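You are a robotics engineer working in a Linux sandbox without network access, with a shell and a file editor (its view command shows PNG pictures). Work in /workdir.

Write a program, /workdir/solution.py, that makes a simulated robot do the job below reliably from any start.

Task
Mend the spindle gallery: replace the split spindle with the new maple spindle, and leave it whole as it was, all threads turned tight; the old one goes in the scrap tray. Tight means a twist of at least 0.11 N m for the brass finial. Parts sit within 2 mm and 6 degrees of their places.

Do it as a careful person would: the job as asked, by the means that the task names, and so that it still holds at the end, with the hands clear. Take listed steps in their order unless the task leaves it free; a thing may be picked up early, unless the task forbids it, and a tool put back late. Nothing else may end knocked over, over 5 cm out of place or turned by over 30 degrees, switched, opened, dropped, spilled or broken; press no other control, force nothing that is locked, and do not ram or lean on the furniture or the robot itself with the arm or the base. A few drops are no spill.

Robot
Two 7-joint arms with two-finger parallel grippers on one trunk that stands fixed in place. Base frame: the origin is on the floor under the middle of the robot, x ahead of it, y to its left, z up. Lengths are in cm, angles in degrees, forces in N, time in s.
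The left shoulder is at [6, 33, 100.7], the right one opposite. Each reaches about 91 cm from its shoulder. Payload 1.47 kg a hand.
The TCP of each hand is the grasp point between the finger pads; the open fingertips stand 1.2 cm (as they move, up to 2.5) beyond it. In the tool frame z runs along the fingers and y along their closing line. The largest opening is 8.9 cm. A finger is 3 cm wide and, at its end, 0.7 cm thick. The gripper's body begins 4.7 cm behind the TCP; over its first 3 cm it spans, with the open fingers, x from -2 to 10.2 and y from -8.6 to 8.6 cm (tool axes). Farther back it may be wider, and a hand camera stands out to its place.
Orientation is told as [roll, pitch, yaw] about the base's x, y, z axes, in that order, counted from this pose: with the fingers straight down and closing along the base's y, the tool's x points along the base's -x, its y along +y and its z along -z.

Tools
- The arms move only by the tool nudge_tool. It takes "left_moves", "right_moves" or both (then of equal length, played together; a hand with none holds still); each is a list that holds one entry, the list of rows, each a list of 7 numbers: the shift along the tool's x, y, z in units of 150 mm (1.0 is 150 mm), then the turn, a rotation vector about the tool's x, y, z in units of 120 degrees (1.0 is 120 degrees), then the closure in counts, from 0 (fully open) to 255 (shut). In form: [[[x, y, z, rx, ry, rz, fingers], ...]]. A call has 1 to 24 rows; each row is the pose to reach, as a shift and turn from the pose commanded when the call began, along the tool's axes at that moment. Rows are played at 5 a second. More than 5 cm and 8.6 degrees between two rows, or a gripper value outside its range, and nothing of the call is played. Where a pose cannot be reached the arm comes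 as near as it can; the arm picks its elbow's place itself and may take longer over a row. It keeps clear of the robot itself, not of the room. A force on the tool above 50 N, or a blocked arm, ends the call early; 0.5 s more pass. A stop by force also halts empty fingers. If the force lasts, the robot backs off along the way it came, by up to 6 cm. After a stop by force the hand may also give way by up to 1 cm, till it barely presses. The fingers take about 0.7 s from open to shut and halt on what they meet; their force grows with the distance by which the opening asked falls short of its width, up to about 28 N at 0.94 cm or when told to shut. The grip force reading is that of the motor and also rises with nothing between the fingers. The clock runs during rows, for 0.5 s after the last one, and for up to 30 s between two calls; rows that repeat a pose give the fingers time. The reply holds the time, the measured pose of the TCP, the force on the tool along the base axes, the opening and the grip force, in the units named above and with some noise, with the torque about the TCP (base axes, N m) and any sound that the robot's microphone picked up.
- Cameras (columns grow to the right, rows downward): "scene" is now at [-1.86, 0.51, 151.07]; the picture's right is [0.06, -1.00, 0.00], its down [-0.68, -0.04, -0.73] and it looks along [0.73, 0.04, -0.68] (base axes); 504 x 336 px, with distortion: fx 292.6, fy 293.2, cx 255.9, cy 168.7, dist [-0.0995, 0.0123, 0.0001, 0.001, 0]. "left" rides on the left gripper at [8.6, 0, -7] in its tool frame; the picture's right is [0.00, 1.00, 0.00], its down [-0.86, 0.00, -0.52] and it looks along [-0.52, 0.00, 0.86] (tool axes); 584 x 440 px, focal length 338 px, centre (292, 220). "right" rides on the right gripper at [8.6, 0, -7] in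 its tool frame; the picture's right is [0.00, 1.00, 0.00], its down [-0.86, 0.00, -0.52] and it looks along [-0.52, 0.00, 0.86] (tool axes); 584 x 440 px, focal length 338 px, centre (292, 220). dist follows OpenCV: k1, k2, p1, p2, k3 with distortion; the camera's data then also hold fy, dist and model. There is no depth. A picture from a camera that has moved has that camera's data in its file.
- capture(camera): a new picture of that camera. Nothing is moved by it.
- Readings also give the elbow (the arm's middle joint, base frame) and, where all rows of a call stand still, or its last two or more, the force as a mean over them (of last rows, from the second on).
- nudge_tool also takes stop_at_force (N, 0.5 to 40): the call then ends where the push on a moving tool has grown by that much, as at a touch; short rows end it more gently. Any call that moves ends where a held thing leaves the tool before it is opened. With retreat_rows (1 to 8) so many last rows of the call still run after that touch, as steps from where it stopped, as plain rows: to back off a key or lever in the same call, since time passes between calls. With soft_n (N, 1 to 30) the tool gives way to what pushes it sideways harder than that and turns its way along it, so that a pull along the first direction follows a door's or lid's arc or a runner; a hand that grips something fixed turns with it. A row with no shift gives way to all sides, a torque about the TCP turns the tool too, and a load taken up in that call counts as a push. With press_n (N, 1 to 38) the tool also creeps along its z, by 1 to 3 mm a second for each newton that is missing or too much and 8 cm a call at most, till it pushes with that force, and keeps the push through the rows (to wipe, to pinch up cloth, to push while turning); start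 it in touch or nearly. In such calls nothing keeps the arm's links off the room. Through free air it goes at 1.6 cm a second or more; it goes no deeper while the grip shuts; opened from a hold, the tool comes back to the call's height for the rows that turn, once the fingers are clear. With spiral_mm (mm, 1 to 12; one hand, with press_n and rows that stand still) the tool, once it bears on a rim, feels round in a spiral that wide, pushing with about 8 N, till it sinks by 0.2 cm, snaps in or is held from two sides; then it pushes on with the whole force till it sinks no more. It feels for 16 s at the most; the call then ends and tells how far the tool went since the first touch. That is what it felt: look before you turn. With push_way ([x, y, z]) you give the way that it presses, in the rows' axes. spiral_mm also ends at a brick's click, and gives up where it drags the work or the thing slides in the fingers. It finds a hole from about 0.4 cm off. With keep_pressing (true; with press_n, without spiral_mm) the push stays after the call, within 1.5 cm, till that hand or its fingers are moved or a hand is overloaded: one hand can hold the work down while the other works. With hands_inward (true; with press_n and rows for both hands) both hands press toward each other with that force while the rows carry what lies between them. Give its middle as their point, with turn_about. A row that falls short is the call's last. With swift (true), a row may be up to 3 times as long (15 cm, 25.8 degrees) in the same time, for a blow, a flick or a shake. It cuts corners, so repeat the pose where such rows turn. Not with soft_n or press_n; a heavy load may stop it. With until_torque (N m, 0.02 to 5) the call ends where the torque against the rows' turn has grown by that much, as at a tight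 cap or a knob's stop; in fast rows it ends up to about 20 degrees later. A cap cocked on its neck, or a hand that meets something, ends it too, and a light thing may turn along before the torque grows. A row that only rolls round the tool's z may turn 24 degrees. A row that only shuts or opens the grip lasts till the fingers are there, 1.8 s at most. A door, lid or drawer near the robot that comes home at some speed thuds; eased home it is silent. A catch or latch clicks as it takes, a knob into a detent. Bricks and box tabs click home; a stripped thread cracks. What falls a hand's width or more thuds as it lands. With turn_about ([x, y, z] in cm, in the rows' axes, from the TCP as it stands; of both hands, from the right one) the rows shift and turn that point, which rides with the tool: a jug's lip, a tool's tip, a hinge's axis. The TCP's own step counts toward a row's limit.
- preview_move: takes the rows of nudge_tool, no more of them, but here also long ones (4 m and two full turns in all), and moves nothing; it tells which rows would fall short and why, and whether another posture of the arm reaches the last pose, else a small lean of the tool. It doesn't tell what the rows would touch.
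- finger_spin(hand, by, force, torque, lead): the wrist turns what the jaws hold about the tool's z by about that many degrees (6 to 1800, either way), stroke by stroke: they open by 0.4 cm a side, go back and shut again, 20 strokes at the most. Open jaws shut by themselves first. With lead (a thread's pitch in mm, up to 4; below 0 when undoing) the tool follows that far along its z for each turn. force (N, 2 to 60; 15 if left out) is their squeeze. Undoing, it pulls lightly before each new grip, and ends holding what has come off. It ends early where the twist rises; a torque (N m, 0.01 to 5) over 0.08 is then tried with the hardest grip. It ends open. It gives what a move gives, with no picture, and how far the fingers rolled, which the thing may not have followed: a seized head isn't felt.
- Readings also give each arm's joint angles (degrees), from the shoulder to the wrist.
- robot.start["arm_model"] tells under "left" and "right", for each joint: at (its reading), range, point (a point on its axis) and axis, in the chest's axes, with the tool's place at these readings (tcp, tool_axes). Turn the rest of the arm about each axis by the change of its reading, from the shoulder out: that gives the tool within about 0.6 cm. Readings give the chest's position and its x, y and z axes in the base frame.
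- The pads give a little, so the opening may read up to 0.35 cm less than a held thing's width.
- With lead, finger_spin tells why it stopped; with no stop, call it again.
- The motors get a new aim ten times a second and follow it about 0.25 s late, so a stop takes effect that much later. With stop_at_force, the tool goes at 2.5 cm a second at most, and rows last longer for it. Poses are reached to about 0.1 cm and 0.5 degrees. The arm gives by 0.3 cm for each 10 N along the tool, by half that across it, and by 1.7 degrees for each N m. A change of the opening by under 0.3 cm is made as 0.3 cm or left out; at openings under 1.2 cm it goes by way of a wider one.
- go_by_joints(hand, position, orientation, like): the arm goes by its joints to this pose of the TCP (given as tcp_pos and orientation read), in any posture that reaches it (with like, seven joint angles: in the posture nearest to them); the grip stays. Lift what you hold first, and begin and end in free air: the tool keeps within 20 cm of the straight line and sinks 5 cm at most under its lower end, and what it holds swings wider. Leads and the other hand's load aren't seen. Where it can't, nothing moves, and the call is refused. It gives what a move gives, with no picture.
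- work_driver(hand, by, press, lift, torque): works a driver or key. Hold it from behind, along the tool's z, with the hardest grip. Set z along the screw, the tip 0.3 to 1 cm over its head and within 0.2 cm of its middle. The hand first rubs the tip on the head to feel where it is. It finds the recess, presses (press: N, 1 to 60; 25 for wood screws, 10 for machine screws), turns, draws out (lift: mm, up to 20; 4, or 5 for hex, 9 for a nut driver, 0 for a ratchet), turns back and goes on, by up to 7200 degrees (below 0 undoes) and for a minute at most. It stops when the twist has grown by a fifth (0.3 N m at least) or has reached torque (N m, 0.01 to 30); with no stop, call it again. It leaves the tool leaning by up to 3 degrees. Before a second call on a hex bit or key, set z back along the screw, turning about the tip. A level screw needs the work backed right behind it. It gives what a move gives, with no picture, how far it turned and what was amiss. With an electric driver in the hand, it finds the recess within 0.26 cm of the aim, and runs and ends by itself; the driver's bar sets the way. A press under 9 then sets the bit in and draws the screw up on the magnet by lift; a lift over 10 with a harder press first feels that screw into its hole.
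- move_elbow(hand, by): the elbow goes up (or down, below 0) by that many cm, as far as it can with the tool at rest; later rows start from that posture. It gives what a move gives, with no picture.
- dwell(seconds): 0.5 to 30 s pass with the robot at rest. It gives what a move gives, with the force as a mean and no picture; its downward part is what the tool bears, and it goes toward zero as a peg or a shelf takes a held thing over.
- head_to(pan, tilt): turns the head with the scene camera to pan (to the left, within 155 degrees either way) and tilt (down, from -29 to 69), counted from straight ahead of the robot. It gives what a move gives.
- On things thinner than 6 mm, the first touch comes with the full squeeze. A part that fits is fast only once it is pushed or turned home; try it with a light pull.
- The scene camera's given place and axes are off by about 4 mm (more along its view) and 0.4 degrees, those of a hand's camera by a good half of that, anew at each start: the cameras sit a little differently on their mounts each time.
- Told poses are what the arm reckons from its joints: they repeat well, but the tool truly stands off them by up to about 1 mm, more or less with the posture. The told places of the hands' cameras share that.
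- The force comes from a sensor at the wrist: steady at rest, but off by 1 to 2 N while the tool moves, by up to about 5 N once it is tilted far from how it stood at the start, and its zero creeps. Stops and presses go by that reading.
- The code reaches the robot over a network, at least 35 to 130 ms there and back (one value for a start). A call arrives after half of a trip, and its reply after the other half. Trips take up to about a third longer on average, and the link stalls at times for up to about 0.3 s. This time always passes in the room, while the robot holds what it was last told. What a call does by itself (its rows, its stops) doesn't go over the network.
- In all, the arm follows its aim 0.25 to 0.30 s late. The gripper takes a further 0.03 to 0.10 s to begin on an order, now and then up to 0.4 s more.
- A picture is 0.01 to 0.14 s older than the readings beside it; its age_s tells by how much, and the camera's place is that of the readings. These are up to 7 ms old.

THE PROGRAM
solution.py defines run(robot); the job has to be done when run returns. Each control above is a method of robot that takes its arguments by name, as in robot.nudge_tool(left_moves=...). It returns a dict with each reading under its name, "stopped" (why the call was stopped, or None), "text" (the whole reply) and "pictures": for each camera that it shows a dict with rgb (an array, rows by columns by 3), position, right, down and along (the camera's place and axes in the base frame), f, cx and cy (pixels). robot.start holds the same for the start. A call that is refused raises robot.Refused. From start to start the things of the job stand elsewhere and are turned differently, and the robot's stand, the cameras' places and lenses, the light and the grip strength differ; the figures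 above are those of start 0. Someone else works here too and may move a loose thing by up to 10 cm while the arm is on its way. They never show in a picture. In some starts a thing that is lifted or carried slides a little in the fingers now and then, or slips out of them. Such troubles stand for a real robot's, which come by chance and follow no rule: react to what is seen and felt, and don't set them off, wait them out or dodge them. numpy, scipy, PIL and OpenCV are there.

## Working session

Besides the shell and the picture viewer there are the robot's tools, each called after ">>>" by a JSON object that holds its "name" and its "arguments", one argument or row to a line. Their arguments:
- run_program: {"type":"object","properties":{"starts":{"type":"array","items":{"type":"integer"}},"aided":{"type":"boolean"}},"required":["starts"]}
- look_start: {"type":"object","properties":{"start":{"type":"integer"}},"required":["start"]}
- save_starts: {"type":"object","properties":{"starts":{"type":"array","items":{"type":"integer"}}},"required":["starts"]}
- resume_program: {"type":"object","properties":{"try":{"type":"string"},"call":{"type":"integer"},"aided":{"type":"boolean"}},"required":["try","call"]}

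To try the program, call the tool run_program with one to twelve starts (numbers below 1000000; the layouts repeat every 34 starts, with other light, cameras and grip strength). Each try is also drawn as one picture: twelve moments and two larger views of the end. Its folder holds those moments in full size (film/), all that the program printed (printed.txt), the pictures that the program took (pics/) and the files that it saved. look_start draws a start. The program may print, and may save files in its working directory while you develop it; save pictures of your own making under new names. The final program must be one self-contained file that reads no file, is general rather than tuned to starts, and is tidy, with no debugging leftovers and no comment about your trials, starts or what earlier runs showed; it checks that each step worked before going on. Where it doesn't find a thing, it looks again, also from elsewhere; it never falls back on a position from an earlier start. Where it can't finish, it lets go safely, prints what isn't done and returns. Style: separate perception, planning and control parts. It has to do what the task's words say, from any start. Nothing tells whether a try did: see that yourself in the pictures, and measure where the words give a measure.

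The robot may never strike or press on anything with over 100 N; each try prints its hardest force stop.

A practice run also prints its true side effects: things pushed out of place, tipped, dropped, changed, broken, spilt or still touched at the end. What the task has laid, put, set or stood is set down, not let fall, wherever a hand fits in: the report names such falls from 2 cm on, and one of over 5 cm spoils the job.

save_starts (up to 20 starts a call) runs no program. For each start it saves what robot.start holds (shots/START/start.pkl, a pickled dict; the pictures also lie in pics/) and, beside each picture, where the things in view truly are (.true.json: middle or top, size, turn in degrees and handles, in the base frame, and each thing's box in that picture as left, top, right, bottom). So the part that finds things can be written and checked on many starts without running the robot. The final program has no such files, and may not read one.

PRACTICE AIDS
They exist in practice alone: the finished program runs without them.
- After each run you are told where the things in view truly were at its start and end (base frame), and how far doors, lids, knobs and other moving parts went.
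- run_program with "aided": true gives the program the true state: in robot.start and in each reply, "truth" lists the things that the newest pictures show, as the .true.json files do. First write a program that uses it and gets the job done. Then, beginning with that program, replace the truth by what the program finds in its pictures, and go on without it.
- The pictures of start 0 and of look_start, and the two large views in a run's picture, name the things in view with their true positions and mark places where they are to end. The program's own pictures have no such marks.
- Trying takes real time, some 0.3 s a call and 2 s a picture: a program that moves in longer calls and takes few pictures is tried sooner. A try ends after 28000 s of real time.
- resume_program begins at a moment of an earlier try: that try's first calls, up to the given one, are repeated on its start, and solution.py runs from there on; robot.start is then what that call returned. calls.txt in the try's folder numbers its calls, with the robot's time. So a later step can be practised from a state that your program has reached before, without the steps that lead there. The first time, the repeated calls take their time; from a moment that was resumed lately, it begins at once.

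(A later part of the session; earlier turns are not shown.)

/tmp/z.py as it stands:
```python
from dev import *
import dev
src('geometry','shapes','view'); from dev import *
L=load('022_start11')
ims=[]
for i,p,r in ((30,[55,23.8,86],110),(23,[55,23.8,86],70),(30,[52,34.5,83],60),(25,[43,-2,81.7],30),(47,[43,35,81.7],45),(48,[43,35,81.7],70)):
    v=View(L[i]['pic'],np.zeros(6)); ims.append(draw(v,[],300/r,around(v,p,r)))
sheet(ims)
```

```bash
cd /workdir && cat src/control.py; cat src/aided.py
```

```text
# --------------------------------------------------------------------------------------
# Control
# --------------------------------------------------------------------------------------

SHUT = 255
MAX_ROWS = 24


def counts_for(width):
    return int(np.clip(round((8.6 - width) * 30.4), 0, SHUT))


class Hand:
    """One arm with its gripper. `pose` is the pose it was last sent to."""

    def __init__(self, robot, side):
        self.robot, self.side = robot, side
        self.reply = robot.start
        self.counts = 0
        self.pose = Pose(self.read("tcp_pos"), 180.0)
        self._resync()

    def read(self, name):
        return np.array(self.reply[f"{self.side}_{name}"], float)

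    @property
    def width(self):
        return float(self.read("width"))

    def measured(self):
        return self.read("tcp_pos"), turn("xyz", self.read("orientation")) @ FINGERS_DOWN

    def _resync(self):
        """Take the measured pose for the commanded one, as it is after a stop."""
        p, R = self.origin = self.measured()
        middle = free_yaw(self.side, p)
        yaw = middle + wrap(bearing(R[:, 1]) - 90 - middle)
        self.pose = Pose(p, yaw, np.degrees(np.arctan2(R[2, 0], -R[2, 2])))

    def play(self, poses, **options):
        """Go through `poses`, one a row. False if the robot stopped on the way."""
        for first in range(0, len(poses), MAX_ROWS):
            part = poses[first:first + MAX_ROWS]
            p, R = self.origin
            rows = [[*(R.T @ (pose.p - p) / 15),
                     *(Rotation.from_matrix(R.T @ pose.R).as_rotvec(degrees=True) / 120), self.counts]
                    for pose in part]
            moves = {f"{self.side}_moves": [[[float(v) for v in row] for row in rows]]}
            self.reply = self.robot.nudge_tool(**moves, **options)
            self.pose, self.origin = part[-1], (part[-1].p, part[-1].R)
            if self.reply["stopped"]:
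                self._resync()
                return False
        return True

    def line(self, goal, step=3.0, **options):
        """Go straight to `goal` in rows of at most `step`."""
        start = self.pose
        angle = np.hypot(goal.yaw - start.yaw, goal.lean - start.lean)
        rows = int(np.ceil(max(np.linalg.norm(goal.p - start.p) / step, angle / 7.5, 1)))
        parts = [k / rows for k in range(1, rows + 1)]
        if rows > 2:
            parts = [0.4 / rows, *parts[:-1], 1 - 0.3 / rows, 1]
        return self.play([start.toward(goal, part) for part in parts], **options)

    def settle(self, goal):
        """Go to `goal` in free air and take out what the arm reads itself to be off."""
        if not self.line(goal):
            return False
        for _ in range(4):
            p, R = self.measured()
            angles = Rotation.from_matrix(R @ goal.R.T).as_rotvec(degrees=True)
            if np.abs(p - goal.p)[:2].max() < 0.055 and abs(p[2] - goal.p[2]) < 0.1 and np.abs(angles).max() < 0.3:
                break
            if np.linalg.norm(p - goal.p) > 1.5 or np.linalg.norm(angles) > 4:
                self._resync()
                return False
            self.origin = p, R
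            if not self.play([goal]):
                return False
        return np.linalg.norm(self.read("tcp_pos") - goal.p) < 0.3

    def by_joints(self, goal, like):
        angles = Rotation.from_matrix(goal.R @ FINGERS_DOWN).as_euler("xyz", degrees=True)
        self.reply = self.robot.go_by_joints(hand=self.side, position=goal.p.tolist(),
                                             orientation=angles.tolist(), like=like)
        self.pose = goal
        self.wrench()
        self._resync()

    def open(self, width):
        self.counts = counts_for(width)
        self.play([self.pose])

    def shut(self):
        self.counts = SHUT
        self.play([self.pose])

    def wrench(self, seconds=0.5):
        """Force and torque at rest."""
        self.reply = self.robot.dwell(seconds=seconds)
        return self.read("mean force"), self.read("wrist_torque")

    def creep(self, z, limit, zero, step=0.1):
        """Step up or down to height `z`. False where the force against that grows beyond `limit`."""
        way = np.sign(z - self.pose.p[2])
        while way * (z - self.pose.p[2]) > 1e-6:
            if not self.play([self.pose.raised(way * min(step, abs(z - self.pose.p[2])))]):
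                return False
            if -way * (self.read("ft_force") - zero)[2] > limit and -way * (self.wrench()[0] - zero)[2] > limit:
                return False
        return True


SHOULDER = {"left": np.array([6.0, 33.0, 100.7]), "right": np.array([6.0, -33.0, 100.7])}
def stretch(side, pose):
    z = pose.R[:, 2]
    v = pose.p - 24.68 * z - SHOULDER[side]
    along = v @ z
    return float(np.hypot(along, np.linalg.norm(v - along * z) - 7.6))
def reachable(side, *poses): return all(stretch(side, p) <= 63.3 for p in poses)
def heading(side, p): return bearing(np.array(p) - SHOULDER[side])
def free_yaw(side,p): return 180+heading(side,p)
def within_reach(side, pose):
    while not reachable(side, pose):
        pose = pose.shifted(0.25 * unit((SHOULDER[side] - pose.p) * [1, 1, 0]))
    return pose
def depth_for(lean):
    l = np.radians(lean); return 2.52 - (1.3 - 1.5 * np.sin(l)) / np.cos(l)
def plan_turning(ball):
    for lean, span in ((0, 240), (10, 120), (15, 120), (15, 90), (20, 90), (25, 90)):
        for side in sorted(SHOULDER, key=lambda s: np.linalg.norm(ball - SHOULDER[s])):
            mid = 180 + heading(side, ball)
            g = lambda a: Pose.holding(ball, mid + a, lean, depth_for(lean))
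            if reachable(side, g(0).raised(4), g(span / 2).raised(1.5)):
                return side, mid, lean, span
import pickle, time
class Spy:
    def __init__(s, robot): s.r = robot; s.start = robot.start; s.Refused = robot.Refused; s.last = {}; s.n = 0; s.rep = None; s.inhand = {}
    def __getattr__(s, name):
        f = getattr(s.r, name)
        def call(**kw):
            r = f(**kw); s.n += 1
            prev = s.rep
            if 'time_s' in r: s.rep = r
            for l in r['text'].split('\n'):
                if 'sound' in l or 'heard' in l or 'thud' in l or 'left the' in l: print('  ## TEXT', s.n, l)
            if r.get('stopped') and 'torque' not in r['stopped']: print('  ## STOP', s.n, r['stopped'])
            if s.rep is None: return r
            for t in r.get('truth', []):
                if 'centre' not in t or t['name'] == 'maple spindle': continue
                c = np.array(t['centre']); key = t['name']
                if key == 'brass finial':
                    old = [(np.linalg.norm(c - v), k) for k, v in s.last.items() if k.startswith(key)]
                    key = min(old)[1] if len(old) == 2 or (old and min(old)[0] < 12) else key + str(len(old))
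                near = None
                for side in ('left', 'right'):
                    p = np.array(s.rep[side + '_tcp_pos']); R = turn('xyz', s.rep[side + '_orientation']) @ FINGERS_DOWN
                    l = R.T @ (c - p)
                    if s.rep[side + '_gripper_force'] > 15 and s.rep[side + '_width'] > 0.5 and np.linalg.norm(l) < 7 and abs(l[1]) < 0.6: near = l
                if near is not None:
                    if key in s.inhand and np.linalg.norm(near - s.inhand[key]) > 0.22: print('  ## SLIDE', s.n, name, key, s.inhand[key], near, 'tilt', t['tilt'], 't', s.rep['time_s']); s.inhand[key] = near
                    s.inhand.setdefault(key, near)
                else:
                    if key in s.last and np.linalg.norm(c - s.last[key]) > 1: print('  ## MOVED', s.n, name, key, s.last[key], c, t['yaw'], t['tilt'], 't', s.rep['time_s'], [(prev[k + '_tcp_pos'], s.rep[k + '_tcp_pos'], s.rep[k + '_width']) for k in ('left', 'right')])
                    s.inhand.pop(key, None)
                s.last[key] = c
            return r
        return call
class Job:
    def __init__(s, robot):
        s.robot = robot; s.h = {k: Hand(robot, k) for k in SHOULDER}; s.log = []; s.T = []; s.note(robot.start)
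    def note(s, r): s.T = r['truth']
    def look(s, cam, tag):
        r = s.robot.capture(camera=cam); s.note(r)
        pic = dict(r['pictures'][cam]); 
        h = s.h.get(cam)
        s.log.append(dict(tag=tag, cam=cam, pic=pic, truth=r['truth'], **({k: h.reply[cam + '_' + k] for k in ('tcp_pos', 'orientation', 'width', 'joint angles')} if h else {})))
        return r
    def get(s, name, near=None):
        c = [t for t in s.T if t['name'] == name and 'centre' in t]
        if not c: raise Trouble('no ' + name)
        if near is not None: c.sort(key=lambda t: np.linalg.norm(np.array(t['centre']) - near))
        return np.array(c[0]['centre'], float), c[0]
    def held(s, h, name, tag):
        s.look(h.side, tag)
        try: c, t = s.get(name, h.pose.p)
        except Trouble: print('  !!', tag, name, 'not in view; w', h.width); raise
        p, R = h.measured(); l = R.T @ (c - p)
        print('  ', tag, name, 't', h.reply['time_s'], 'in hand', l.round(2), 'yaw', t['yaw'], 'tilt', t['tilt'], 'w', h.width, h.read('gripper_force'))
        if h.width < 0.8: raise Trouble('lost ' + name)
        return c
    def home(s, side):
        h = s.h[side]; sg = 1 if side == 'left' else -1
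        return Pose([42, 45 * sg, 110], 180 + 18 * sg)
    def go(s, h, pose, exact=False):
        ok = h.settle(pose) if exact else h.line(pose)
        if ok and np.linalg.norm(h.read('tcp_pos') - pose.p) > 0.25:
            e = h.read('tcp_pos') - pose.p; h.settle(pose); print('  off by', e, 'then', h.read('tcp_pos') - pose.p, h.read('joint angles'), stretch(h.side, pose))
        if not ok or np.linalg.norm(h.read('tcp_pos') - pose.p) > 0.6:
            print(h.reply['text']); raise Trouble('move failed %s' % pose.p)
    def over(s, h, pose, z, exact=True):
        """up, across, down"""
        if h.pose.p[2] < z - 0.05: s.go(h, within_reach(h.side, h.pose.at_height(z)))
        s.go(h, within_reach(h.side, pose.at_height(max(z, pose.p[2]))))
        s.go(h, pose, exact)
    def use(s, side):
        for k, o in s.h.items():
            if k != side and np.linalg.norm(o.pose.p - s.home(k).p) > 1: s.over(o, s.home(k), 99, False)
        return s.h[side]
    def stroke(s, h, grip, a, b, z0, z1):
        n = int(np.ceil(abs(b - a) / (20 if grip(0, 0).lean == 0 else 7.5)))
        return [grip(a + (b - a) * k / n, z0 + (z1 - z0) * k / n) for k in range(1, n + 1)]
    def finial_off(s, ball, park):
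        side, mid, lean, span = plan_turning(ball); h = s.use(side); print('finial', ball, side, mid, lean, span)
        s.over(h, within_reach(side, Pose(s.G * [1, 1, 0] + [-7, (ball[1] - s.G[1]) * 0.6, 103], mid, 31)), 99, False); s.look(side, 'overview')
        for a in (90, 0, -90):
            s.over(h, within_reach(side, Pose(ball + [0, 0, 5.8], mid + a)), 98.5, False); s.look(side, 'survey')
        ball = s.get('brass finial', ball)[0]
        grip = lambda a, dz: Pose.holding(ball + UP * dz, mid + a, lean, depth_for(lean))
        s.over(h, grip(0, 4), 98, False); h.open(4.3); s.look(side, 'hover finial')
        s.go(h, grip(0, 0), True); h.play(s.stroke(h, grip, 0, -span / 2, 0, 0)); h.settle(grip(-span / 2, 0))
        zero = h.wrench()[0]; z = 0; turned = 0
        while True:
            h.shut(); w = h.width
            ok = h.play(s.stroke(h, grip, -span / 2, span / 2, z, z + span / 3600)); z += span / 3600; turned += span
            turned % 720 or print('  off', turned, ok, w, h.read('ft_force') - zero, h.read('wrist_torque'), (h.read('tcp_pos') - h.pose.p).round(2))
            if not ok: print(h.reply['text']); raise Trouble('stroke')
            if turned >= 2160:
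                if h.creep(h.pose.p[2] + 0.9, 2.2, zero): break
                print('  still threaded', h.pose.p, h.read('ft_force') - zero); h.line(grip(span / 2, z))
                if turned > 3000: raise Trouble('stuck')
            h.open(3.7); h.play(s.stroke(h, grip, span / 2, -span / 2, z, z))
        s.held(h, 'brass finial', 'finial free')
        h.play(s.stroke(h, grip, span / 2, 0, z + 0.9, z + 0.9)); s.go(h, grip(0, 4)); s.held(h, 'brass finial', 'finial lifted')
        yaw = 270 if side == 'left' else 90
        down = Pose.holding(park, yaw, lean, depth_for(lean))
        s.over(h, down.raised(2), 97.8); s.held(h, 'brass finial', 'finial over park')
        zero = h.wrench()[0]; s.go(h, down.raised(0.4)); print('  down', h.creep(down.p[2] - 0.5, 1.5, zero), h.pose.p[2] - down.p[2])
        h.open(4.3); s.go(h, down.raised(5)); s.look(side, 'finial parked'); print('  parked', s.get('brass finial', park)[0])
        return side, mid, lean, span
    def finial_on(s, ball, park, plan):
        side, mid, lean, span = plan; h = s.use(side)
        yaw = 270 if side == 'left' else 90
        s.over(h, within_reach(side, Pose(ball + [0, 0, 5.8], mid)), 98.5, False); s.look(side, 'stud')
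        c = s.get('gallery rail')[0]; ball = np.array([c[0], c[1] + 12.8 * np.sign(ball[1] - c[1]), ball[2]])
        c = park
        for attempt in range(4):
            s.over(h, Pose.holding(c + UP * 14, yaw, lean, depth_for(lean)), 97, False); s.look(side, 'find finial')
            c, t = s.get('brass finial', c); print('  finial at', c - park, t['tilt'])
            down = Pose.holding(c, yaw, lean, depth_for(lean))
            h.open(4.3); s.go(h, down.raised(14)); s.go(h, down.raised(5)); s.look(side, 'near finial')
            if np.linalg.norm(s.get('brass finial', c)[0] - c) > 0.3: continue
            if not h.line(down, step=0.5, stop_at_force=6): print('  touched', h.pose.p); continue
            s.go(h, down, True); s.look(side, 'at finial')
            try:
                if np.linalg.norm(s.get('brass finial', c)[0] - c) < 0.3: break
            except Trouble: pass
        h.shut(); s.go(h, down.raised(2)); s.held(h, 'brass finial', 'finial picked')
        grip = lambda a, dz: Pose.holding(ball + UP * dz, mid + a, lean, depth_for(lean))
        s.over(h, grip(0, 4), 97.8, False); s.go(h, grip(0, 2)); h.play(s.stroke(h, grip, 0, span / 2, 2, 2)); h.settle(grip(span / 2, 1.8))
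        c = s.held(h, 'brass finial', 'finial over stud')
        zero = h.wrench()[0]
        h.creep(grip(0, 0.2).p[2], 1.5, zero); z = h.pose.p[2] - grip(0, 0).p[2]; print('  on stud', z, h.read('ft_force') - zero)
        s.held(h, 'brass finial', 'finial on stud')
        if z > 0.8: raise Trouble('finial not in')
        turned = 0
        while turned < 3000:
            z1 = max(z - span / 3600, 0)
            ok = h.play(s.stroke(h, grip, span / 2, -span / 2, z, z1), **({'until_torque': 0.07} if turned + span > 1700 else {})); z = z1; turned += span
            (ok and turned % 720) or print('  on', turned, ok, h.width, h.read('ft_force') - zero, h.read('wrist_torque'), (h.read('tcp_pos') - h.pose.p).round(2))
            if not ok: print(h.reply['stopped'], h.pose.yaw - mid); break
            h.open(3.7); h.play(s.stroke(h, grip, -span / 2, span / 2, z, z)); h.shut()
        a = h.pose.yaw - mid; h.open(3.7); back = 45 * np.floor((span / 2 - a) / 45); back = min(back, 90)
        h.play(s.stroke(h, grip, a, a + back + 0.01, 0, 0)); a += back
        T0 = np.mean([h.wrench()[1][2] for _ in range(4)]); h.shut()
        for k in range(15):
            a -= 4; h.play([grip(a, 0)]); T = np.mean([h.wrench()[1][2] for _ in range(3)]) - T0
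            print('   tight', round(a), round(T, 3), h.read('mean force') - zero)
            if T > 0.15: break
        h.open(4.3); h.play(s.stroke(h, grip, a, 0, 0, 0)); s.go(h, grip(0, 4)); s.look(side, 'finial on'); print('  ', s.get('brass finial', ball)[1])
    def run(s):
        for side, h in s.h.items():
            sg = 1 if side == 'left' else -1; home = s.home(side)
            h.by_joints(home, [-18.0, 15, 0, 100, 0, 65, 0])
            print(side, h.read('joint angles'))
        s.look('scene', 'scene')
        s.G = G = s.get('gallery rail')[0]; g = G * [1, 1, 0]
        balls = [g + [0, y, 92.7] for y in (-12.8, 12.8)]; parks = [g + [-12, y, 81.7] for y in (-13, 24)]
        plans = [s.finial_off(b, p) for b, p in zip(balls, parks)]
        side = 'left'; h = s.use(side)
        rg = lambda c, yaw=90: Pose.holding(c + turn('z', yaw - 90) @ [0, -3.5, 0.1], yaw, 25, 2.52)
        s.over(h, rg(g + [0, 0, 96.5]), 98); s.look(side, 'hover rail')
        c = s.get('gallery rail')[0]; seat = rg(c)
        h.open(4.5); s.go(h, seat.raised(3)); s.go(h, seat, True); zero = h.wrench()[0]; h.shut(); print('  grip', h.read('ft_force') - zero, h.read('wrist_torque'))
        print('  lift', h.creep(seat.p[2] + 2.6, 3, zero, 0.2), h.read('ft_force') - zero); s.go(h, seat.raised(3.2)); s.held(h, 'gallery rail', 'rail lifted')
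        down = rg(g + [-12, 5, 80.7]); s.over(h, down.raised(2), seat.p[2] + 3.2); s.held(h, 'gallery rail', 'rail over park')
        zero = h.wrench()[0]; s.go(h, down.raised(0.5)); print('  down', h.creep(down.p[2] - 0.5, 1.5, zero), h.pose.p[2] - down.p[2])
        h.open(4.5); s.go(h, down.raised(5)); s.look(side, 'rail parked'); s.go(h, down.raised(16))
        # split spindle
        h = s.use('left'); s.over(h, within_reach('left', Pose(g + [-8, 6, 100], 270)), 96, False); s.look('left', 'spindles')
        sock = s.get('split spindle')[0]; seat2 = Pose(sock + [0, 0, 2.6], 270)
        s.over(h, within_reach('left', seat2.raised(7)), 95.5); s.look('left', 'hover split'); h.open(3.4); s.go(h, seat2.raised(4.6)); s.go(h, seat2, True)
        zero = h.wrench()[0]; h.shut(); print('  lift', h.creep(seat2.p[2] + 1.2, 3, zero, 0.2)); s.go(h, seat2.raised(2.2)); s.held(h, 'split spindle', 'split lifted')
        s.go(h, seat2.shifted([-9, 0, 2.2])); s.held(h, 'split spindle', 'split out')
        tray = g + [-3, -24.5, 80.4]
        hd = -10 if reachable('left', Pose.holding(tray + [4.5, 0, 9], 170, 62, 7)) else -25
        way = turn('z', hd) @ [1, 0, 0]
        s.go(h, within_reach('left', Pose(g + [-10, 0, 102], 250))); s.go(h, Pose(g + [-12, -12, 102], 180 + hd, 40)); s.held(h, 'split spindle', 'split carried')
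        s.go(h, Pose.holding(tray + way * 4.5 + UP * 8, 180 + hd, 62, 7)); s.held(h, 'split spindle', 'split over tray')
        c = s.get('scrap tray')[0]; print('  tray', c - tray); tray = np.array([c[0], c[1], 80.4])
        down = Pose.holding(tray + way * 4.5, 180 + hd, 62, 7); s.go(h, down.raised(4)); s.go(h, down.raised(0.8)); zero = h.wrench()[0]
        print('  down', h.creep(down.p[2] - 0.3, 1.5, zero, 0.15), h.pose.p[2] - down.p[2]); h.open(3.0); s.go(h, down.raised(9)); s.look('left', 'in tray'); print('  ', s.get('split spindle')[1])
        s.go(h, Pose(g + [-12, -12, 102], 180 + hd, 40)); s.go(h, Pose(g + [-12, 5, 101], 230, 10))
        spare = g + [-3, 23.5, 85.1]
        s.over(h, within_reach('left', Pose(spare + [-3, 0, 12], 180)), 99, False); s.look('left', 'spare')
        s.over(h, Pose(spare + [0, 0, 9.6], 270), 97); s.look('left', 'hover spare'); c, t = s.get('new maple spindle'); print('  spare', c - spare, t['tilt'])
        pick = Pose(c + [0, 0, 2.6], 270); h.open(3.4); s.go(h, pick.raised(4.6)); s.go(h, pick, True); zero = h.wrench()[0]; h.shut()
        print('  lift', h.creep(pick.p[2] + 1.2, 3, zero, 0.2)); s.go(h, pick.raised(3.4)); s.held(h, 'new maple spindle', 'spare lifted')
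        s.go(h, h.pose.shifted([-3.5, -3.5, 0])); s.go(h, seat2.shifted([-6.5, 0, 2.4])); s.held(h, 'new maple spindle', 'spare carried')
        s.go(h, seat2.raised(2.2)); s.go(h, seat2.raised(1.4), True); s.held(h, 'new maple spindle', 'spare over socket')
        zero = h.wrench()[0]; h.creep(seat2.p[2] - 0.4, 1.5, zero); print('  seated', h.pose.p[2] - seat2.p[2], h.read('ft_force') - zero); s.held(h, 'new maple spindle', 'spare seated')
        if h.pose.p[2] - seat2.p[2] > 0.4: raise Trouble('spindle not in')
        h.open(3.4); s.go(h, within_reach('left', seat2.raised(7))); s.look('left', 'spare in'); print('  ', s.get('new maple spindle')[1])
        s.over(h, rg(g + [0, 0, 96.5]), 97); s.look(side, 'studs'); c = g + [-12, 5, 80.7]
        for attempt in range(4):
            s.over(h, rg(c + UP * 17), 97, False); s.look(side, 'find rail'); c, t = s.get('gallery rail'); print('  rail', c - g, t['yaw'], t['tilt'])
            down = rg(c, 90 + wrap(t['yaw'] + 90, 180)); h.open(4.5); s.go(h, down.raised(17)); s.go(h, down.raised(4)); s.look(side, 'near rail')
            if np.linalg.norm(s.get('gallery rail')[0] - c) > 0.3: continue
            if not h.line(down, step=0.5, stop_at_force=6): print('  touched', h.pose.p); continue
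            s.go(h, down, True); s.look(side, 'at rail')
            try:
                if np.linalg.norm(s.get('gallery rail')[0] - c) < 0.3: break
            except Trouble: pass
        h.shut(); s.go(h, down.raised(2)); s.held(h, 'gallery rail', 'rail picked')
        s.over(h, seat.raised(2.8), seat.p[2] + 3.2); s.held(h, 'gallery rail', 'rail over studs')
        zero = h.wrench()[0]; h.creep(seat.p[2] - 0.4, 2, zero); print('  seated', h.pose.p[2] - seat.p[2], h.read('ft_force') - zero, h.read('wrist_torque')); s.held(h, 'gallery rail', 'rail seated')
        if h.pose.p[2] - seat.p[2] > 0.3: raise Trouble('rail not on')
        h.open(4.5); s.go(h, within_reach(side, seat.raised(6))); s.look(side, 'rail on')
        for b, p, plan in list(zip(balls, parks, plans))[::-1]: s.finial_on(b, p, plan)
        s.use(None if False else 'left'); s.use('right'); s.look('scene', 'end')
def run(robot):
    np.set_printoptions(precision=2, suppress=True)
    j = Job(Spy(robot))
    try: j.run()
    except Trouble as e:
        print('TROUBLE', e)
        for c in ('left', 'right', 'scene'): j.look(c, 'trouble'); pass
    finally: pickle.dump(j.log, open('log.pkl', 'wb'))
```

```bash
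cd /workdir && cat dev.py vw.py mont.py t_hold.py z.py kin.py truth.py; cat src/exp.py; ls runs runs/022_start11; tail -30 runs/022_start11/printed.txt
```

```text
import pickle,sys,time,cv2,numpy as np
from vw import *
np.set_printoptions(precision=2,suppress=True,linewidth=170)
def src(*names):
    for n in names: exec(compile(open(f'/workdir/src/{n}.py').read(),n,'exec'),globals())
def T(e,name,near=None):
    c=[t for t in e['truth'] if t['name']==name and 'centre' in t]
    if near is not None: c.sort(key=lambda t:np.linalg.norm(np.array(t['centre'])-near))
    return c[0] if c else None
def draw(v,bodies,zoom=2,crop=None,others=(),col=(0,255,255)):
    im=v.picture['rgb']; x0,y0,x1,y1=crop or (0,0,im.shape[1],im.shape[0])
    M=np.array([[zoom,0,(0.5-x0)*zoom-0.5],[0,zoom,(0.5-y0)*zoom-0.5]],float)
    out=cv2.warpAffine(np.ascontiguousarray(im),M,(int((x1-x0)*zoom),int((y1-y0)*zoom)),flags=cv2.INTER_CUBIC)
    for k,b in enumerate(bodies):
        e=Edges(v,[b],[*others,*bodies[:k],*bodies[k+1:]])
        for p in v.project(b.point(e.local)):
            q=M@[*p,1]; cv2.circle(out,(int(q[0]*16),int(q[1]*16)),16,col,-1,cv2.LINE_AA,4)
    return out
def around(v,p,r):
    c=v.project(np.array(p,float)); return (int(c[0]-r),int(c[1]-r),int(c[0]+r),int(c[1]+r))
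RUNS=['021_start1','021_start2','021_start3']+['022_start%d'%k for k in (0,1,3,4,5,6,7,8,9,10,11,12)]
def tool(e): return np.array(e['tcp_pos']), turn('xyz',e['orientation'])@FINGERS_DOWN
def mkview(e,cam):
    if e['cam']=='scene': return View(e['pic'],cam)
    return View(e['pic'],cam,fingers(round(e['width'],1)).at(*tool(e)))
def gallery(G):
    Z=turn('z',90); g=np.array([G[0],G[1],80.0])
    P=lambda x,z: g+Z@[x,0,z]
    return dict(plinth=PLINTH.at(g,Z),base=BASE.at(g,Z),rail=RAIL.at(P(0,10.3),Z),f0=FINIAL.at(P(-12.8,12.6),Z),f1=FINIAL.at(P(12.8,12.6),Z),
      **{'s%d'%k:SPINDLE.at(P(x,6.1),Z) for k,x in enumerate(SOCKETS)},holder=HOLDER.at(g+[-3,23.5,0],Z),spare=SPINDLE.at(g+[-3,23.5,5.1],Z),tray=TRAY.at(g+[-3,-24.5,0]))
import pickle,sys,cv2,numpy as np
def load(r): return pickle.load(open(f'/workdir/runs/{r}/log.pkl','rb'))
def sheet(ims,c=None,name='a'):
    c=c or (2 if len(ims)<=4 else 3)
    H=max(i.shape[0] for i in ims);W=max(i.shape[1] for i in ims)
    ims=[cv2.copyMakeBorder(i,0,H-i.shape[0],0,W-i.shape[1],0) for i in ims]
    while len(ims)%c: ims.append(ims[0]*0)
    cv2.imwrite(f'/workdir/pics/{name}.png',np.vstack([np.hstack(ims[i:i+c]) for i in range(0,len(ims),c)])[...,::-1])
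def lab(im,t):
    im=np.ascontiguousarray(im).copy(); cv2.putText(im,t,(5,18),0,0.55,(255,0,0),2); return im
if __name__=='__main__':
    L=load(sys.argv[1]); sheet([lab(L[int(i)]['pic']['rgb'],i+' '+L[int(i)]['tag']) for i in sys.argv[2:]])
import cv2,glob,numpy as np,sys
d=sys.argv[1]; sel=sys.argv[2:] 
fs=sorted(f for f in glob.glob(d+'/pics/*.png') if '000_' not in f)
if sel: fs=[fs[int(i)] for i in sel]
ims=[]
for f in fs:
    im=cv2.resize(cv2.imread(f),(584,440)); cv2.putText(im,f.split('/')[-1],(5,20),0,0.6,(0,0,255),2); ims.append(im)
c=2 if len(ims)<=4 else 3
while len(ims)%c: ims.append(ims[0]*0)
cv2.imwrite('pics/a.png',np.vstack([np.hstack(ims[i:i+c]) for i in range(0,len(ims),c)]))
from dev import *
src('geometry','shapes','parts','view'); from dev import *
cal=pickle.load(open('cal.pkl','rb'))
class F: pass
import collections
st=collections.defaultdict(list); ims=[]
for r in RUNS[3:]:
    L=load(r); G=T(L[0],'gallery rail')['centre']; W=gallery(G)
    cams={}
    for c in ('left','right'):
        cams[c]=Camera(); cams[c].mount=cal.get((r,c),np.zeros(6))
    for e in L[1:]:
        if e['cam']=='scene': continue
        tag=e['tag']; 
        if tag=='overview': mkview(e,cams[e['cam']])
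        if tag in('finial over park','finial over stud','finial picked'): name,sh='brass finial',FINIAL
        elif tag in('spare lifted','spare carried','spare over socket'): name,sh='new maple spindle',SPINDLE
        elif tag in('split lifted','split out'): name,sh='split spindle',SPINDLE
        elif tag in('rail lifted','rail over park','rail picked','rail over studs'): name,sh='gallery rail',RAIL
        else: continue
        if e['width']<0.8: continue
        f=F(); f.p,f.R=tool(e); t=T(e,name,f.p)
        if t is None: continue
        v=mkview(e,cams[e['cam']])
        c=np.array(t['centre'])-([0,0,0.12] if sh is FINIAL else 0)
        true=sh.at(c,turn('z',90)).within(f)
        if sh is FINIAL: h=true.at([true.p[0]*(abs(e['orientation'][1])>5),0,1.35])
        elif sh is SPINDLE: h=true.at([0,0,2.6])
        else: h=sh.at(turn('y',25)@[-3.5,0,0.1]+[0,0,2.52]) ; h=true.at(np.array([-3.5*np.cos(np.radians(25))-0.04,0,2.52-3.5*np.sin(np.radians(25))+0.1]))
        res=[]
        for dz in (0,0.5,1,1.5):
            b,s=fit([v],[h.riding(f).at(h.riding(f).p-UP*dz)],(0.3,0.15,0.5,0,3,0.5 if sh is RAIL else 0),reach=6,axes=f.R)
            res.append((s,dz,b))
        s,dz,b=max(res,key=lambda x:x[0]-0.01*x[1]); l=b.within(f)
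        d=f.R.T@(b.p-c); pitch=np.degrees(np.arcsin(np.clip((f.R[:,0]*[1,1,0]/np.linalg.norm(f.R[:2,0]))@b.R[:,2],-1,1)))
        foot=f.R.T@(b.point([0,0,-1.6 if sh is FINIAL else -4.4])-c+UP*(1.6 if sh is FINIAL else 4.4)) if sh is not RAIL else d
        bad=t['tilt']>1 or np.abs(d).max()>0.25 or abs(pitch)>2.5 or s<0.45
        if bad: print(r[4:],tag,'s',np.array([x[0] for x in res]),'slid',true.p-h.p,'err',d,'pitch %.1f'%pitch,t['tilt'])
        if bad and np.abs(d).max()>0.25: ims.append(lab(draw(v,[b],1),r[4:]+tag))
        if t['tilt']<=1: st[tag].append(np.r_[foot,pitch,s])
for k,v in st.items(): print(k,len(v),np.mean(v,0),np.std(v,0),'min s %.2f'%np.min(v,0)[-1])
sheet(ims[:9])
from dev import *
src('geometry','shapes','parts','view','world'); from dev import *
import dev
cal=pickle.load(open('cal.pkl','rb'))
for r in RUNS[3:]:
    L=load(r); G=np.array(T(L[0],'gallery rail')['centre'])*[1,1,0]+[0,0,80]; t=time.time()
    cams={c:Camera() for c in('left','right','scene')}
    for c in('left','right'): cams[c].mount=cal.get((r,c),np.zeros(6))
    sc=mkview(L[0],cams['scene']); b=find_gallery([sc],(62,0),(32,55),range(0,180,6),80.0)
    b=find_gallery([mkview(L[1],cams[L[1]['cam']])],b.p,(20,25),bearing(b.R[:,0])+np.arange(-4,5,2),b.p[2])
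    W=World(BASE.at(G,turn('z',90)))
    V=[mkview(e,cams[e['cam']]) for e in L if e['tag'] in('overview','survey')]
    tr=find_tray(V,W); sp=find_spare(V,W); sl=find_split(V,W)
    print(r[4:],b and b.p-G,'tray',tr and (tr.p-G,round(bearing(tr.R[:,0]))),'spare',sp and sp.p-G,'split',sl and sl.seat.p[0],np.array([share(V,p.body,dark_brown,W.bodies(p.body)) for p in W.spindles]),'%.1f'%(time.time()-t))
import numpy as np,pickle
from scipy.spatial.transform import Rotation as Rot
d=pickle.load(open('shots/0/start.pkl','rb'))
def fk(m,q):
    R=np.eye(3); t=np.zeros(3); pts=[]
    for a,p,ax,v in zip(m['at'],m['point'],m['axis'],q):
        p=np.array(p); ax=np.array(ax)/np.linalg.norm(ax)
        pts.append(R@p+t)
        Q=Rot.from_rotvec(ax*np.radians(v-a)).as_matrix()
        t=R@(p-Q@p)+t; R=R@Q
    return R@np.array(m['tcp'])+t, R@np.array(m['tool_axes']).T, pts
if __name__=='__main__':
    np.set_printoptions(precision=2,suppress=True)
    for s in ('left','right'):
        p,R,pts=fk(d['arm_model'][s],[0]*7); print(p);print(R);print(np.array(pts))
import json,pickle,numpy as np
def truth(s):
    out=[]
    for c in ('scene','left','right'):
        for t in json.load(open(f'shots/{s}/pics/000_{c}.true.json'))['things']:
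            p=t.get('centre',t.get('top'))
            if not any(o['name']==t['name'] and o.get('centre',o.get('top'))==p for o in out): out.append(t)
    return out
if __name__=='__main__':
  for s in range(34):
    T=truth(s)
    d=pickle.load(open(f'shots/{s}/start.pkl','rb'))
    print('---',s,d['head pan, tilt'],d['left_tcp_pos'],d['right_tcp_pos'],d['chest position'])
    for t in sorted(T,key=lambda t:t['name']):
        if t['name']=='maple spindle': continue
        print('   ',t['name'],t.get('centre',t.get('top')),t['size'],t['yaw'],t.get('foot_top_z'))
    print('    n',sum(t['name']=='maple spindle' for t in T))
def run(robot):
    np.set_printoptions(precision=2, suppress=True)
    s = Job(robot)
    try:
        for side, h in s.h.items(): h.by_joints(s.home(side), [-18.0, 15, 0, 100, 0, 65, 0])
        s.look('scene', 'scene')
        s.G = G = s.get('gallery rail')[0]; g = G * [1, 1, 0]
        L, R = s.h['left'], s.h['right']
        def look(tag):
            s.look('left', tag); s.log[-1]['other'] = (R.measured(), R.width)
        ball = g + [0, -12.8, 92.7]
        R.line(Pose([45, -10, 106], 230, 30)); R.line(Pose([45, 5, 104], 270, 90))
        L.line(Pose([42, 30, 118], 140, 31)); L.line(Pose([45, 4, 117], 90+0, 31))
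        for w in (8.6, 5.5, 4.3, 3.2, 2.3, 0):
            R.open(w); R.play([R.pose]*3); R.wrench(); look('w')
        R.open(4.3)
        p, M = R.measured()
        R.reply = robot.nudge_tool(right_moves=[[[0,0,0,0,0,k*15/120,R.counts] for k in range(1,7)]]); R.wrench(); look('roll')
        R.reply = robot.nudge_tool(right_moves=[[[0,0,0,0,0,-k*15/120,R.counts] for k in range(1,7)]])
        L.line(Pose([42, 30, 118], 140, 31)); L.line(s.home('left')); R.line(Pose([45, -10, 106], 230, 30))
        h = R; mid = 210; span = 240; lean = 0
        grip = lambda a, dz: Pose.holding(ball + UP * dz, mid + a, lean, depth_for(lean))
        s.over(h, grip(0, 4), 98, False); s.go(h, grip(0, 0), True); h.play(s.stroke(h, grip, 0, -span / 2, 0, 0)); z = 0
        for k in range(10):
            h.shut(); h.play(s.stroke(h, grip, -span / 2, span / 2, z, z + span / 3600)); z += span / 3600
            if k < 9: h.open(3.7); h.play(s.stroke(h, grip, span / 2, -span / 2, z, z))
        h.creep(h.pose.p[2] + 0.9, 2.2, h.wrench()[0]); h.play(s.stroke(h, grip, span / 2, 0, z + 0.9, z + 0.9)); s.go(h, grip(0, 5))
        R.line(Pose([45, -10, 106], 230, 30)); R.line(Pose([45, 5, 104], 270, 90)); R.wrench()
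        L.line(Pose([42, 30, 118], 140, 31)); L.line(Pose([45, 10, 112], 90, 31)); look('finial')
        L.line(Pose([45, 11, 109.5], 90, 31)); look('finial')
    finally: pickle.dump(s.log, open('log.pkl', 'wb'))
runs:
002_start1
004_start0
005_start2
006_start2
007_start2
008_start2
009_start2
010_start2
011_start2
012_start2
013_start2
014_start2
015_start0
016_start2
017_start17
017_start24
017_start8
018_start0
019_start0
020_start0
021_start1
021_start2
021_start3
022_start0
022_start1
022_start10
022_start11
022_start12
022_start3
022_start4
022_start5
022_start6
022_start7
022_start8
022_start9
023_start11
024_start2
024_start6
025_start2

runs/022_start11:
calls.txt
film
film.png
log.pkl
pics
printed.txt
solution.py
   tight 61 0.093 [ 0.64 -1.51  0.39]
   tight 57 0.21 [ 0.62 -0.34  0.28]
   {'name': 'brass finial', 'centre': [54.9, 23.8, 92.7], 'size': [2.3, 2.3, 3.5], 'yaw': -114.0, 'tilt': 0, 'foot_top_z': [91.0, 94.5]}
  finial at [0.1 0.  0. ] 0
   finial picked brass finial t 735.6 in hand [-0.13  0.    1.05] yaw -93.0 tilt 0 w 2.28 27.7
   finial over stud brass finial t 746.9 in hand [-0.08  0.03  1.11] yaw 149.0 tilt 0 w 2.28 27.9
  on stud 0.7000000000000597 [-0.12 -0.37  3.31]
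   finial on stud brass finial t 758.9 in hand [-0.09  0.05  1.14] yaw 149.0 tilt 0 w 2.28 28.0
  on 720 True 2.28 [ 0.08 -2.67  1.11] [-0.06  0.07 -0.01] [-0.01 -0.06 -0.  ]
  on 1440 True 2.24 [-0.02 -2.47  1.21] [-0.08  0.05  0.  ] [-0.03 -0.07 -0.  ]
  on 2160 True 2.24 [-0.12 -2.87  0.81] [-0.06 -0.03  0.01] [-0.03 -0.08 -0.03]
  on 2400 False 2.2 [ 0.28 -0.07  1.01] [-0.12  0.05 -0.1 ] [0. 0. 0.]
stopped in row 5 (right hand): the torque grew by the amount asked; the commanded pose is now the measured one 62.71367811364553
   tight 104 0.033 [0.23 0.2  0.74]
   tight 100 0.04 [0.3  0.   0.72]
   tight 96 0.04 [-0.11 -0.28  0.8 ]
   tight 92 0.05 [0.52 0.11 1.16]
   tight 88 0.037 [ 0.49 -0.1   0.75]
   tight 84 0.03 [0.07 1.15 0.77]
   tight 80 0.093 [0.15 0.02 0.7 ]
   tight 76 0.1 [ 0.56 -0.4   0.8 ]
   tight 72 0.103 [0.15 0.73 0.91]
   tight 68 0.103 [-0.58 -0.32  1.  ]
   tight 64 0.127 [-0.59 -0.47  0.77]
   tight 60 0.11 [ 0.35 -1.01  0.69]
   tight 56 0.08 [0.18 0.95 0.7 ]
   tight 52 0.067 [-0.17 -2.73  0.74]
   tight 48 0.083 [0.81 1.98 0.92]
   {'name': 'brass finial', 'centre': [55.0, -1.7, 92.7], 'size': [2.3, 2.3, 3.5], 'yaw': 59.0, 'tilt': 0, 'foot_top_z': [91.0, 94.5]}
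  off by [ 0.22 -0.16 -0.07] then [0.11 0.   0.01] [ 12.4 -20.7 -24.6 113.5  -8.6  85.8   7.6] 45.55876375391773
```

View /workdir/start0/pics/000_scene.png

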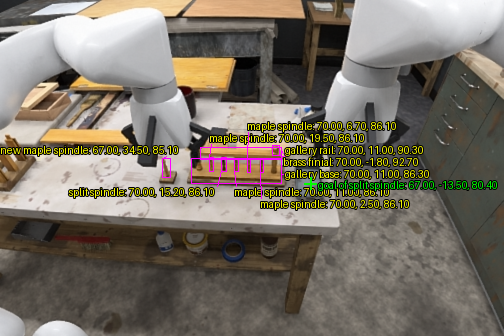

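View /workdir/runs/022_start11/film.png

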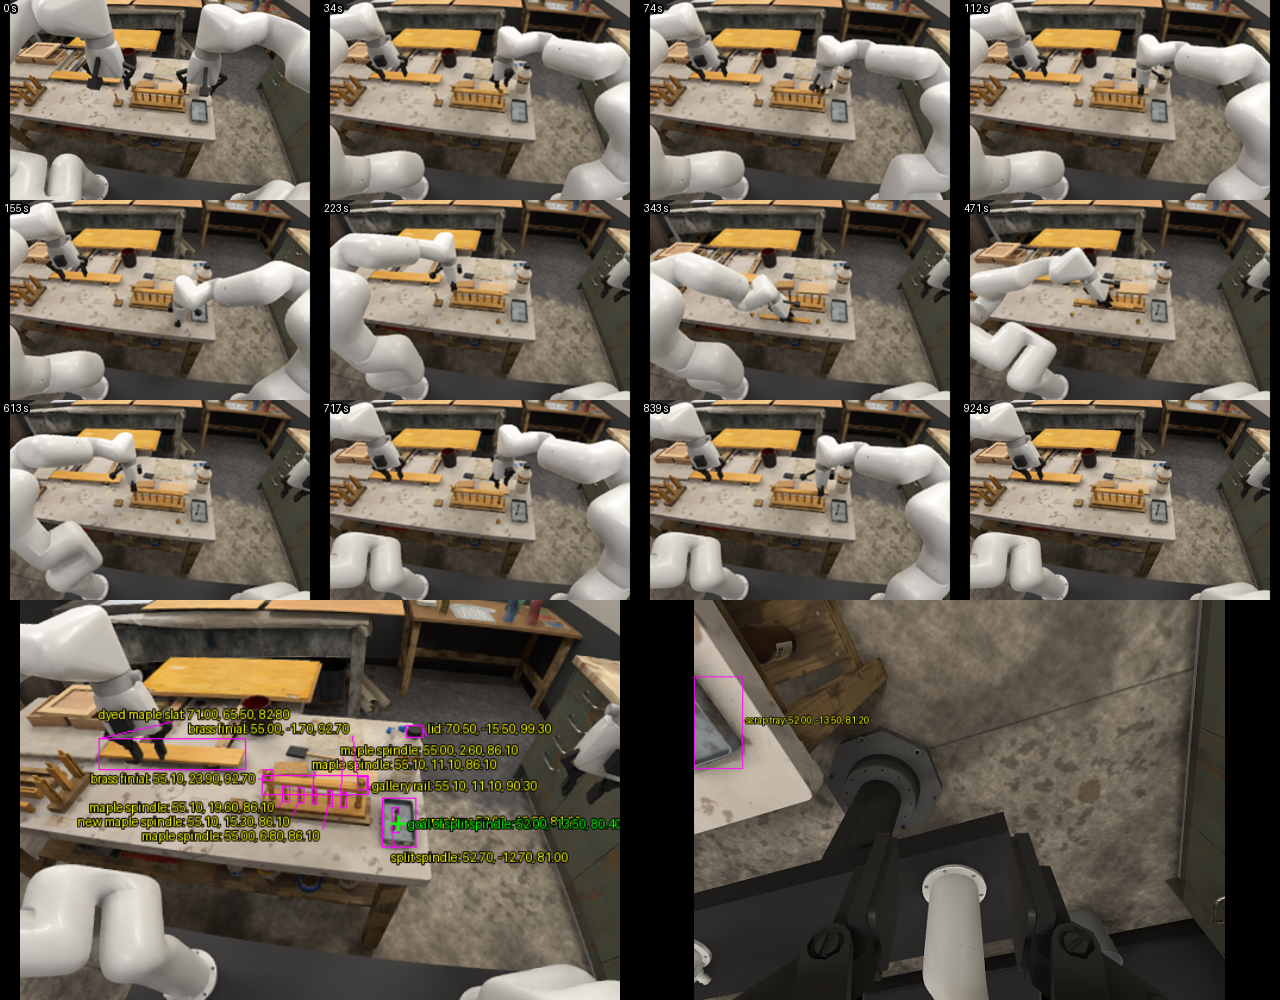

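```bash
cd /workdir && cat runs/022_start11/printed.txt | cut -c1-170 | head -90; grep -n "tight\| on [0-9]" runs/0{12,13,14,16}_start2/printed.txt | head -5; ls runs/024_start2 runs/023_start11; cat runs/023_start11/printed.txt | head -60
```

```text
left [-18.5 -18.7   0.1 113.9   0.   84.8  -0.5]
right [-17.2 -18.9  -1.1 114.2  -0.2  84.6  -0.3]
finial [55.  -1.8 92.7] right 212.48632188635452 0 240
  off 720 True 2.28 [0.9  0.78 0.02] [-0.05  0.03 -0.01] [0.   0.01 0.04]
  off 1440 True 2.28 [0.7  0.48 0.02] [-0.07  0.04  0.01] [-0.01  0.04  0.02]
  off 2160 True 2.28 [ 0.6  -0.02 -0.08] [-0.07  0.1  -0.01] [-0.02  0.03  0.04]
  still threaded [55.   -1.8  94.72] [ 0.1   0.48 -3.98]
   finial free brass finial t 136.3 in hand [-0.01  0.02  1.21] yaw 149.0 tilt 0 w 2.28 28.5
   finial lifted brass finial t 139.4 in hand [-0.    0.    1.25] yaw 29.0 tilt 0 w 2.28 28.6
   finial over park brass finial t 146.1 in hand [0.03 0.03 1.23] yaw -93.0 tilt 0 w 2.28 28.4
  down False -0.0999999999999659
  parked [43.1 -2.  81.7]
finial [55.  23.8 92.7] left 169.36622550788792 0 240
  off 720 True 2.24 [0.45 0.1  0.33] [0.04 0.02 0.01] [-0.02 -0.01 -0.01]
  ## SLIDE 138 nudge_tool brass finial0 [-0.07  0.09  1.2 ] [0.14 0.01 1.16] tilt 0 t 223.5
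  off 1440 True 2.2 [ 0.35 -0.2   0.13] [ 0.07  0.   -0.02] [-0.01 -0.04 -0.01]
  off 2160 True 2.2 [-0.05  0.2   0.13] [ 0.06 -0.03  0.  ] [-0.03 -0.01  0.01]
   finial free brass finial t 273.7 in hand [0.1  0.04 1.2 ] yaw -86.0 tilt 0 w 2.2 27.5
   finial lifted brass finial t 276.6 in hand [ 0.03 -0.03  1.13] yaw 155.0 tilt 0 w 2.2 27.8
   finial over park brass finial t 286.2 in hand [ 0.06 -0.03  1.22] yaw -105.0 tilt 0 w 2.2 28.0
  down False -0.0999999999999659
  parked [43.  35.1 81.7]
  grip [0.06 0.11 0.06] [-0.05 -0.02  0.01]
  lift True [-0.04 -0.19 -0.64]
   rail lifted gallery rail t 326.6 in hand [-3.23 -0.01  1.14] yaw -90.0 tilt 0 w 2.6 28.2
   rail over park gallery rail t 334.2 in hand [-3.25  0.05  1.09] yaw -90.0 tilt 0 w 2.6 27.8
  down False -0.0999999999999659
  ## SLIDE 252 nudge_tool gallery base [-4.18 -0.04  2.41] [-4.18 -0.02  2.8 ] tilt 0 t 365.7
  ## SLIDE 253 nudge_tool gallery base [-4.18 -0.02  2.8 ] [-4.14 -0.01  3.02] tilt 0 t 366.6
  ## SLIDE 254 nudge_tool gallery base [-4.14 -0.01  3.02] [-4.17 -0.01  3.24] tilt 0 t 367.5
  ## SLIDE 255 nudge_tool gallery base [-4.17 -0.01  3.24] [-4.16 -0.03  3.46] tilt 0 t 368.3
  lift True
  ## SLIDE 257 nudge_tool gallery base [-4.16 -0.03  3.46] [-4.15  0.02  4.65] tilt 0 t 370.1
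   split lifted split spindle t 370.1 in hand [0.05 0.03 2.65] yaw -90.0 tilt 0 w 1.31 28.0
   split out split spindle t 371.9 in hand [-0.01 -0.    2.6 ] yaw -90.0 tilt 0 w 1.31 27.5
   split carried split spindle t 377.4 in hand [-0.02 -0.04  2.62] yaw 171.0 tilt 40 w 1.31 27.7
   split over tray split spindle t 379.8 in hand [ 0.1  -0.12  2.67] yaw 171.0 tilt 62 w 1.31 28.1
  tray [0.  0.  0.8]
  ## SLIDE 267 nudge_tool scrap tray [-4.97 -0.1   4.57] [-2.18 -0.09  3.04] tilt 0 t 382.1
  ## SLIDE 270 nudge_tool scrap tray [-2.18 -0.09  3.04] [-1.91 -0.1   2.88] tilt 0 t 385.0
  ## SLIDE 272 nudge_tool scrap tray [-1.91 -0.1   2.88] [-1.62 -0.09  2.73] tilt 0 t 386.8
  down False -0.10000000000003695
  ## MOVED 276 nudge_tool split spindle [ 52.7 -13.6  82.6] [ 52.7 -12.7  81. ] -101.0 90 t 390.7 [([50.39, -13.3, 83.82], [50.36, -13.22, 83.63], 3.0), ([41.91, -45.04, 
   {'name': 'split spindle', 'centre': [52.7, -12.7, 81.0], 'size': [1.3, 1.3, 8.8], 'yaw': -101.0, 'tilt': 90, 'foot_top_z': [80.2, 81.8]}
  spare [0. 0. 0.] 0
  lift True
   spare lifted new maple spindle t 418.8 in hand [-0.09  0.03  2.73] yaw -90.0 tilt 0 w 1.31 28.4
   spare carried new maple spindle t 422.3 in hand [-0.01 -0.02  2.69] yaw -90.0 tilt 0 w 1.31 27.3
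  ## SLIDE 305 nudge_tool gallery base [-4.31 -0.02  4.55] [-4.27 -0.07  3.85] tilt 0 t 425.0
  ## SLIDE 308 nudge_tool gallery base [-4.27 -0.07  3.85] [-4.16  0.06  3.69] tilt 0 t 427.8
   spare over socket new maple spindle t 427.8 in hand [-0.05 -0.05  2.7 ] yaw -90.0 tilt 0 w 1.31 27.8
  ## SLIDE 313 nudge_tool gallery base [-4.16  0.06  3.69] [-4.14  0.05  3.42] tilt 0 t 431.6
  ## SLIDE 316 nudge_tool gallery base [-4.14  0.05  3.42] [-4.16  0.04  3.11] tilt 0 t 434.3
  ## SLIDE 319 nudge_tool gallery base [-4.16  0.04  3.11] [-4.3  -0.02  2.84] tilt 0 t 437.1
  ## SLIDE 322 nudge_tool gallery base [-4.3  -0.02  2.84] [-4.31  0.03  2.53] tilt 0 t 439.8
  seated 8.526512829121202e-14 [0.16 0.03 2.68]
   spare seated new maple spindle t 442.6 in hand [0.   0.03 2.7 ] yaw -90.0 tilt 0 w 1.31 27.4
   {'name': 'new maple spindle', 'centre': [55.0, 15.2, 86.1], 'size': [1.3, 1.3, 8.8], 'yaw': -90.0, 'tilt': 0, 'foot_top_z': [81.7, 90.5]}
  rail [-12.    5.   80.7] -90.0 0
   rail picked gallery rail t 468.5 in hand [-3.13 -0.    1.15] yaw -90.0 tilt 0 w 2.6 27.6
   rail over studs gallery rail t 473.5 in hand [-3.18  0.02  1.13] yaw -90.0 tilt 0 w 2.6 28.4
  seated -0.1999999999998323 [-0.73  0.72  4.49] [-0.05  0.01  0.  ]
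   rail seated gallery rail t 502.3 in hand [-3.28  0.02  1.14] yaw -90.0 tilt 0 w 2.6 27.5
  finial at [0.  0.1 0. ] 0
   finial picked brass finial t 525.5 in hand [ 0.05 -0.06  1.27] yaw -105.0 tilt 0 w 2.2 28.1
   finial over stud brass finial t 536.3 in hand [ 0.05 -0.04  1.25] yaw -86.0 tilt 0 w 2.2 28.5
  on stud 0.500000000000071 [-1.58  0.14  3.34]
   finial on stud brass finial t 550.1 in hand [0.07 0.04 1.2 ] yaw -86.0 tilt 0 w 2.2 27.8
  on 720 True 2.2 [-2.58 -3.46  0.64] [0.01 0.09 0.01] [-0.05 -0.14 -0.02]
  on 1440 True 2.2 [-2.08 -4.26  0.54] [0.09 0.16 0.02] [-0.01 -0.11  0.02]
  on 2160 True 2.2 [-1.78 -4.06  0.54] [0.04 0.04 0.07] [-0.05 -0.1  -0.07]
  on 2400 False 2.2 [-0.58  1.14  0.54] [ 0.02 -0.01 -0.04] [0. 0. 0.]
stopped in row 2 (left hand): the torque grew by the amount asked; the commanded pose is now the measured one 112.73377449211205
   tight 109 0.047 [-0.19 -0.28  0.65]
   tight 105 0.023 [-0.16 -0.29  0.66]
   tight 101 0.023 [-0.1  -0.31  0.5 ]
   tight 97 0.083 [-0.19  0.54  0.39]
   tight 93 0.127 [0.05 0.12 0.5 ]
   tight 89 0.113 [0.25 0.18 0.47]
   tight 85 0.137 [ 0.11 -0.21  0.34]
   tight 81 0.1 [0.39 1.24 0.52]
   tight 77 0.093 [-0.29 -1.58  0.42]
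  ## SLIDE 509 dwell brass finial0 [0.07 0.02 1.18] [-0.16 -0.08  1.17] tilt 0 t 682.9
   tight 73 0.09 [0.21 1.46 0.32]
   tight 69 0.05 [ 0.46 -0.94  0.48]
   tight 65 0.087 [0.78 0.28 0.2 ]
   tight 61 0.093 [ 0.64 -1.51  0.39]
   tight 57 0.21 [ 0.62 -0.34  0.28]
   {'name': 'brass finial', 'centre': [54.9, 23.8, 92.7], 'size': [2.3, 2.3, 3.5], 'yaw': -114.0, 'tilt': 0, 'foot_top_z': [91.0, 94.5]}
  finial at [0.1 0.  0. ] 0
runs/023_start11:
calls.txt
film
film.png
out.txt
pics
printed.txt
solution.py

runs/024_start2:
calls.txt
film
film.png
out.txt
pics
printed.txt
solution.py
```

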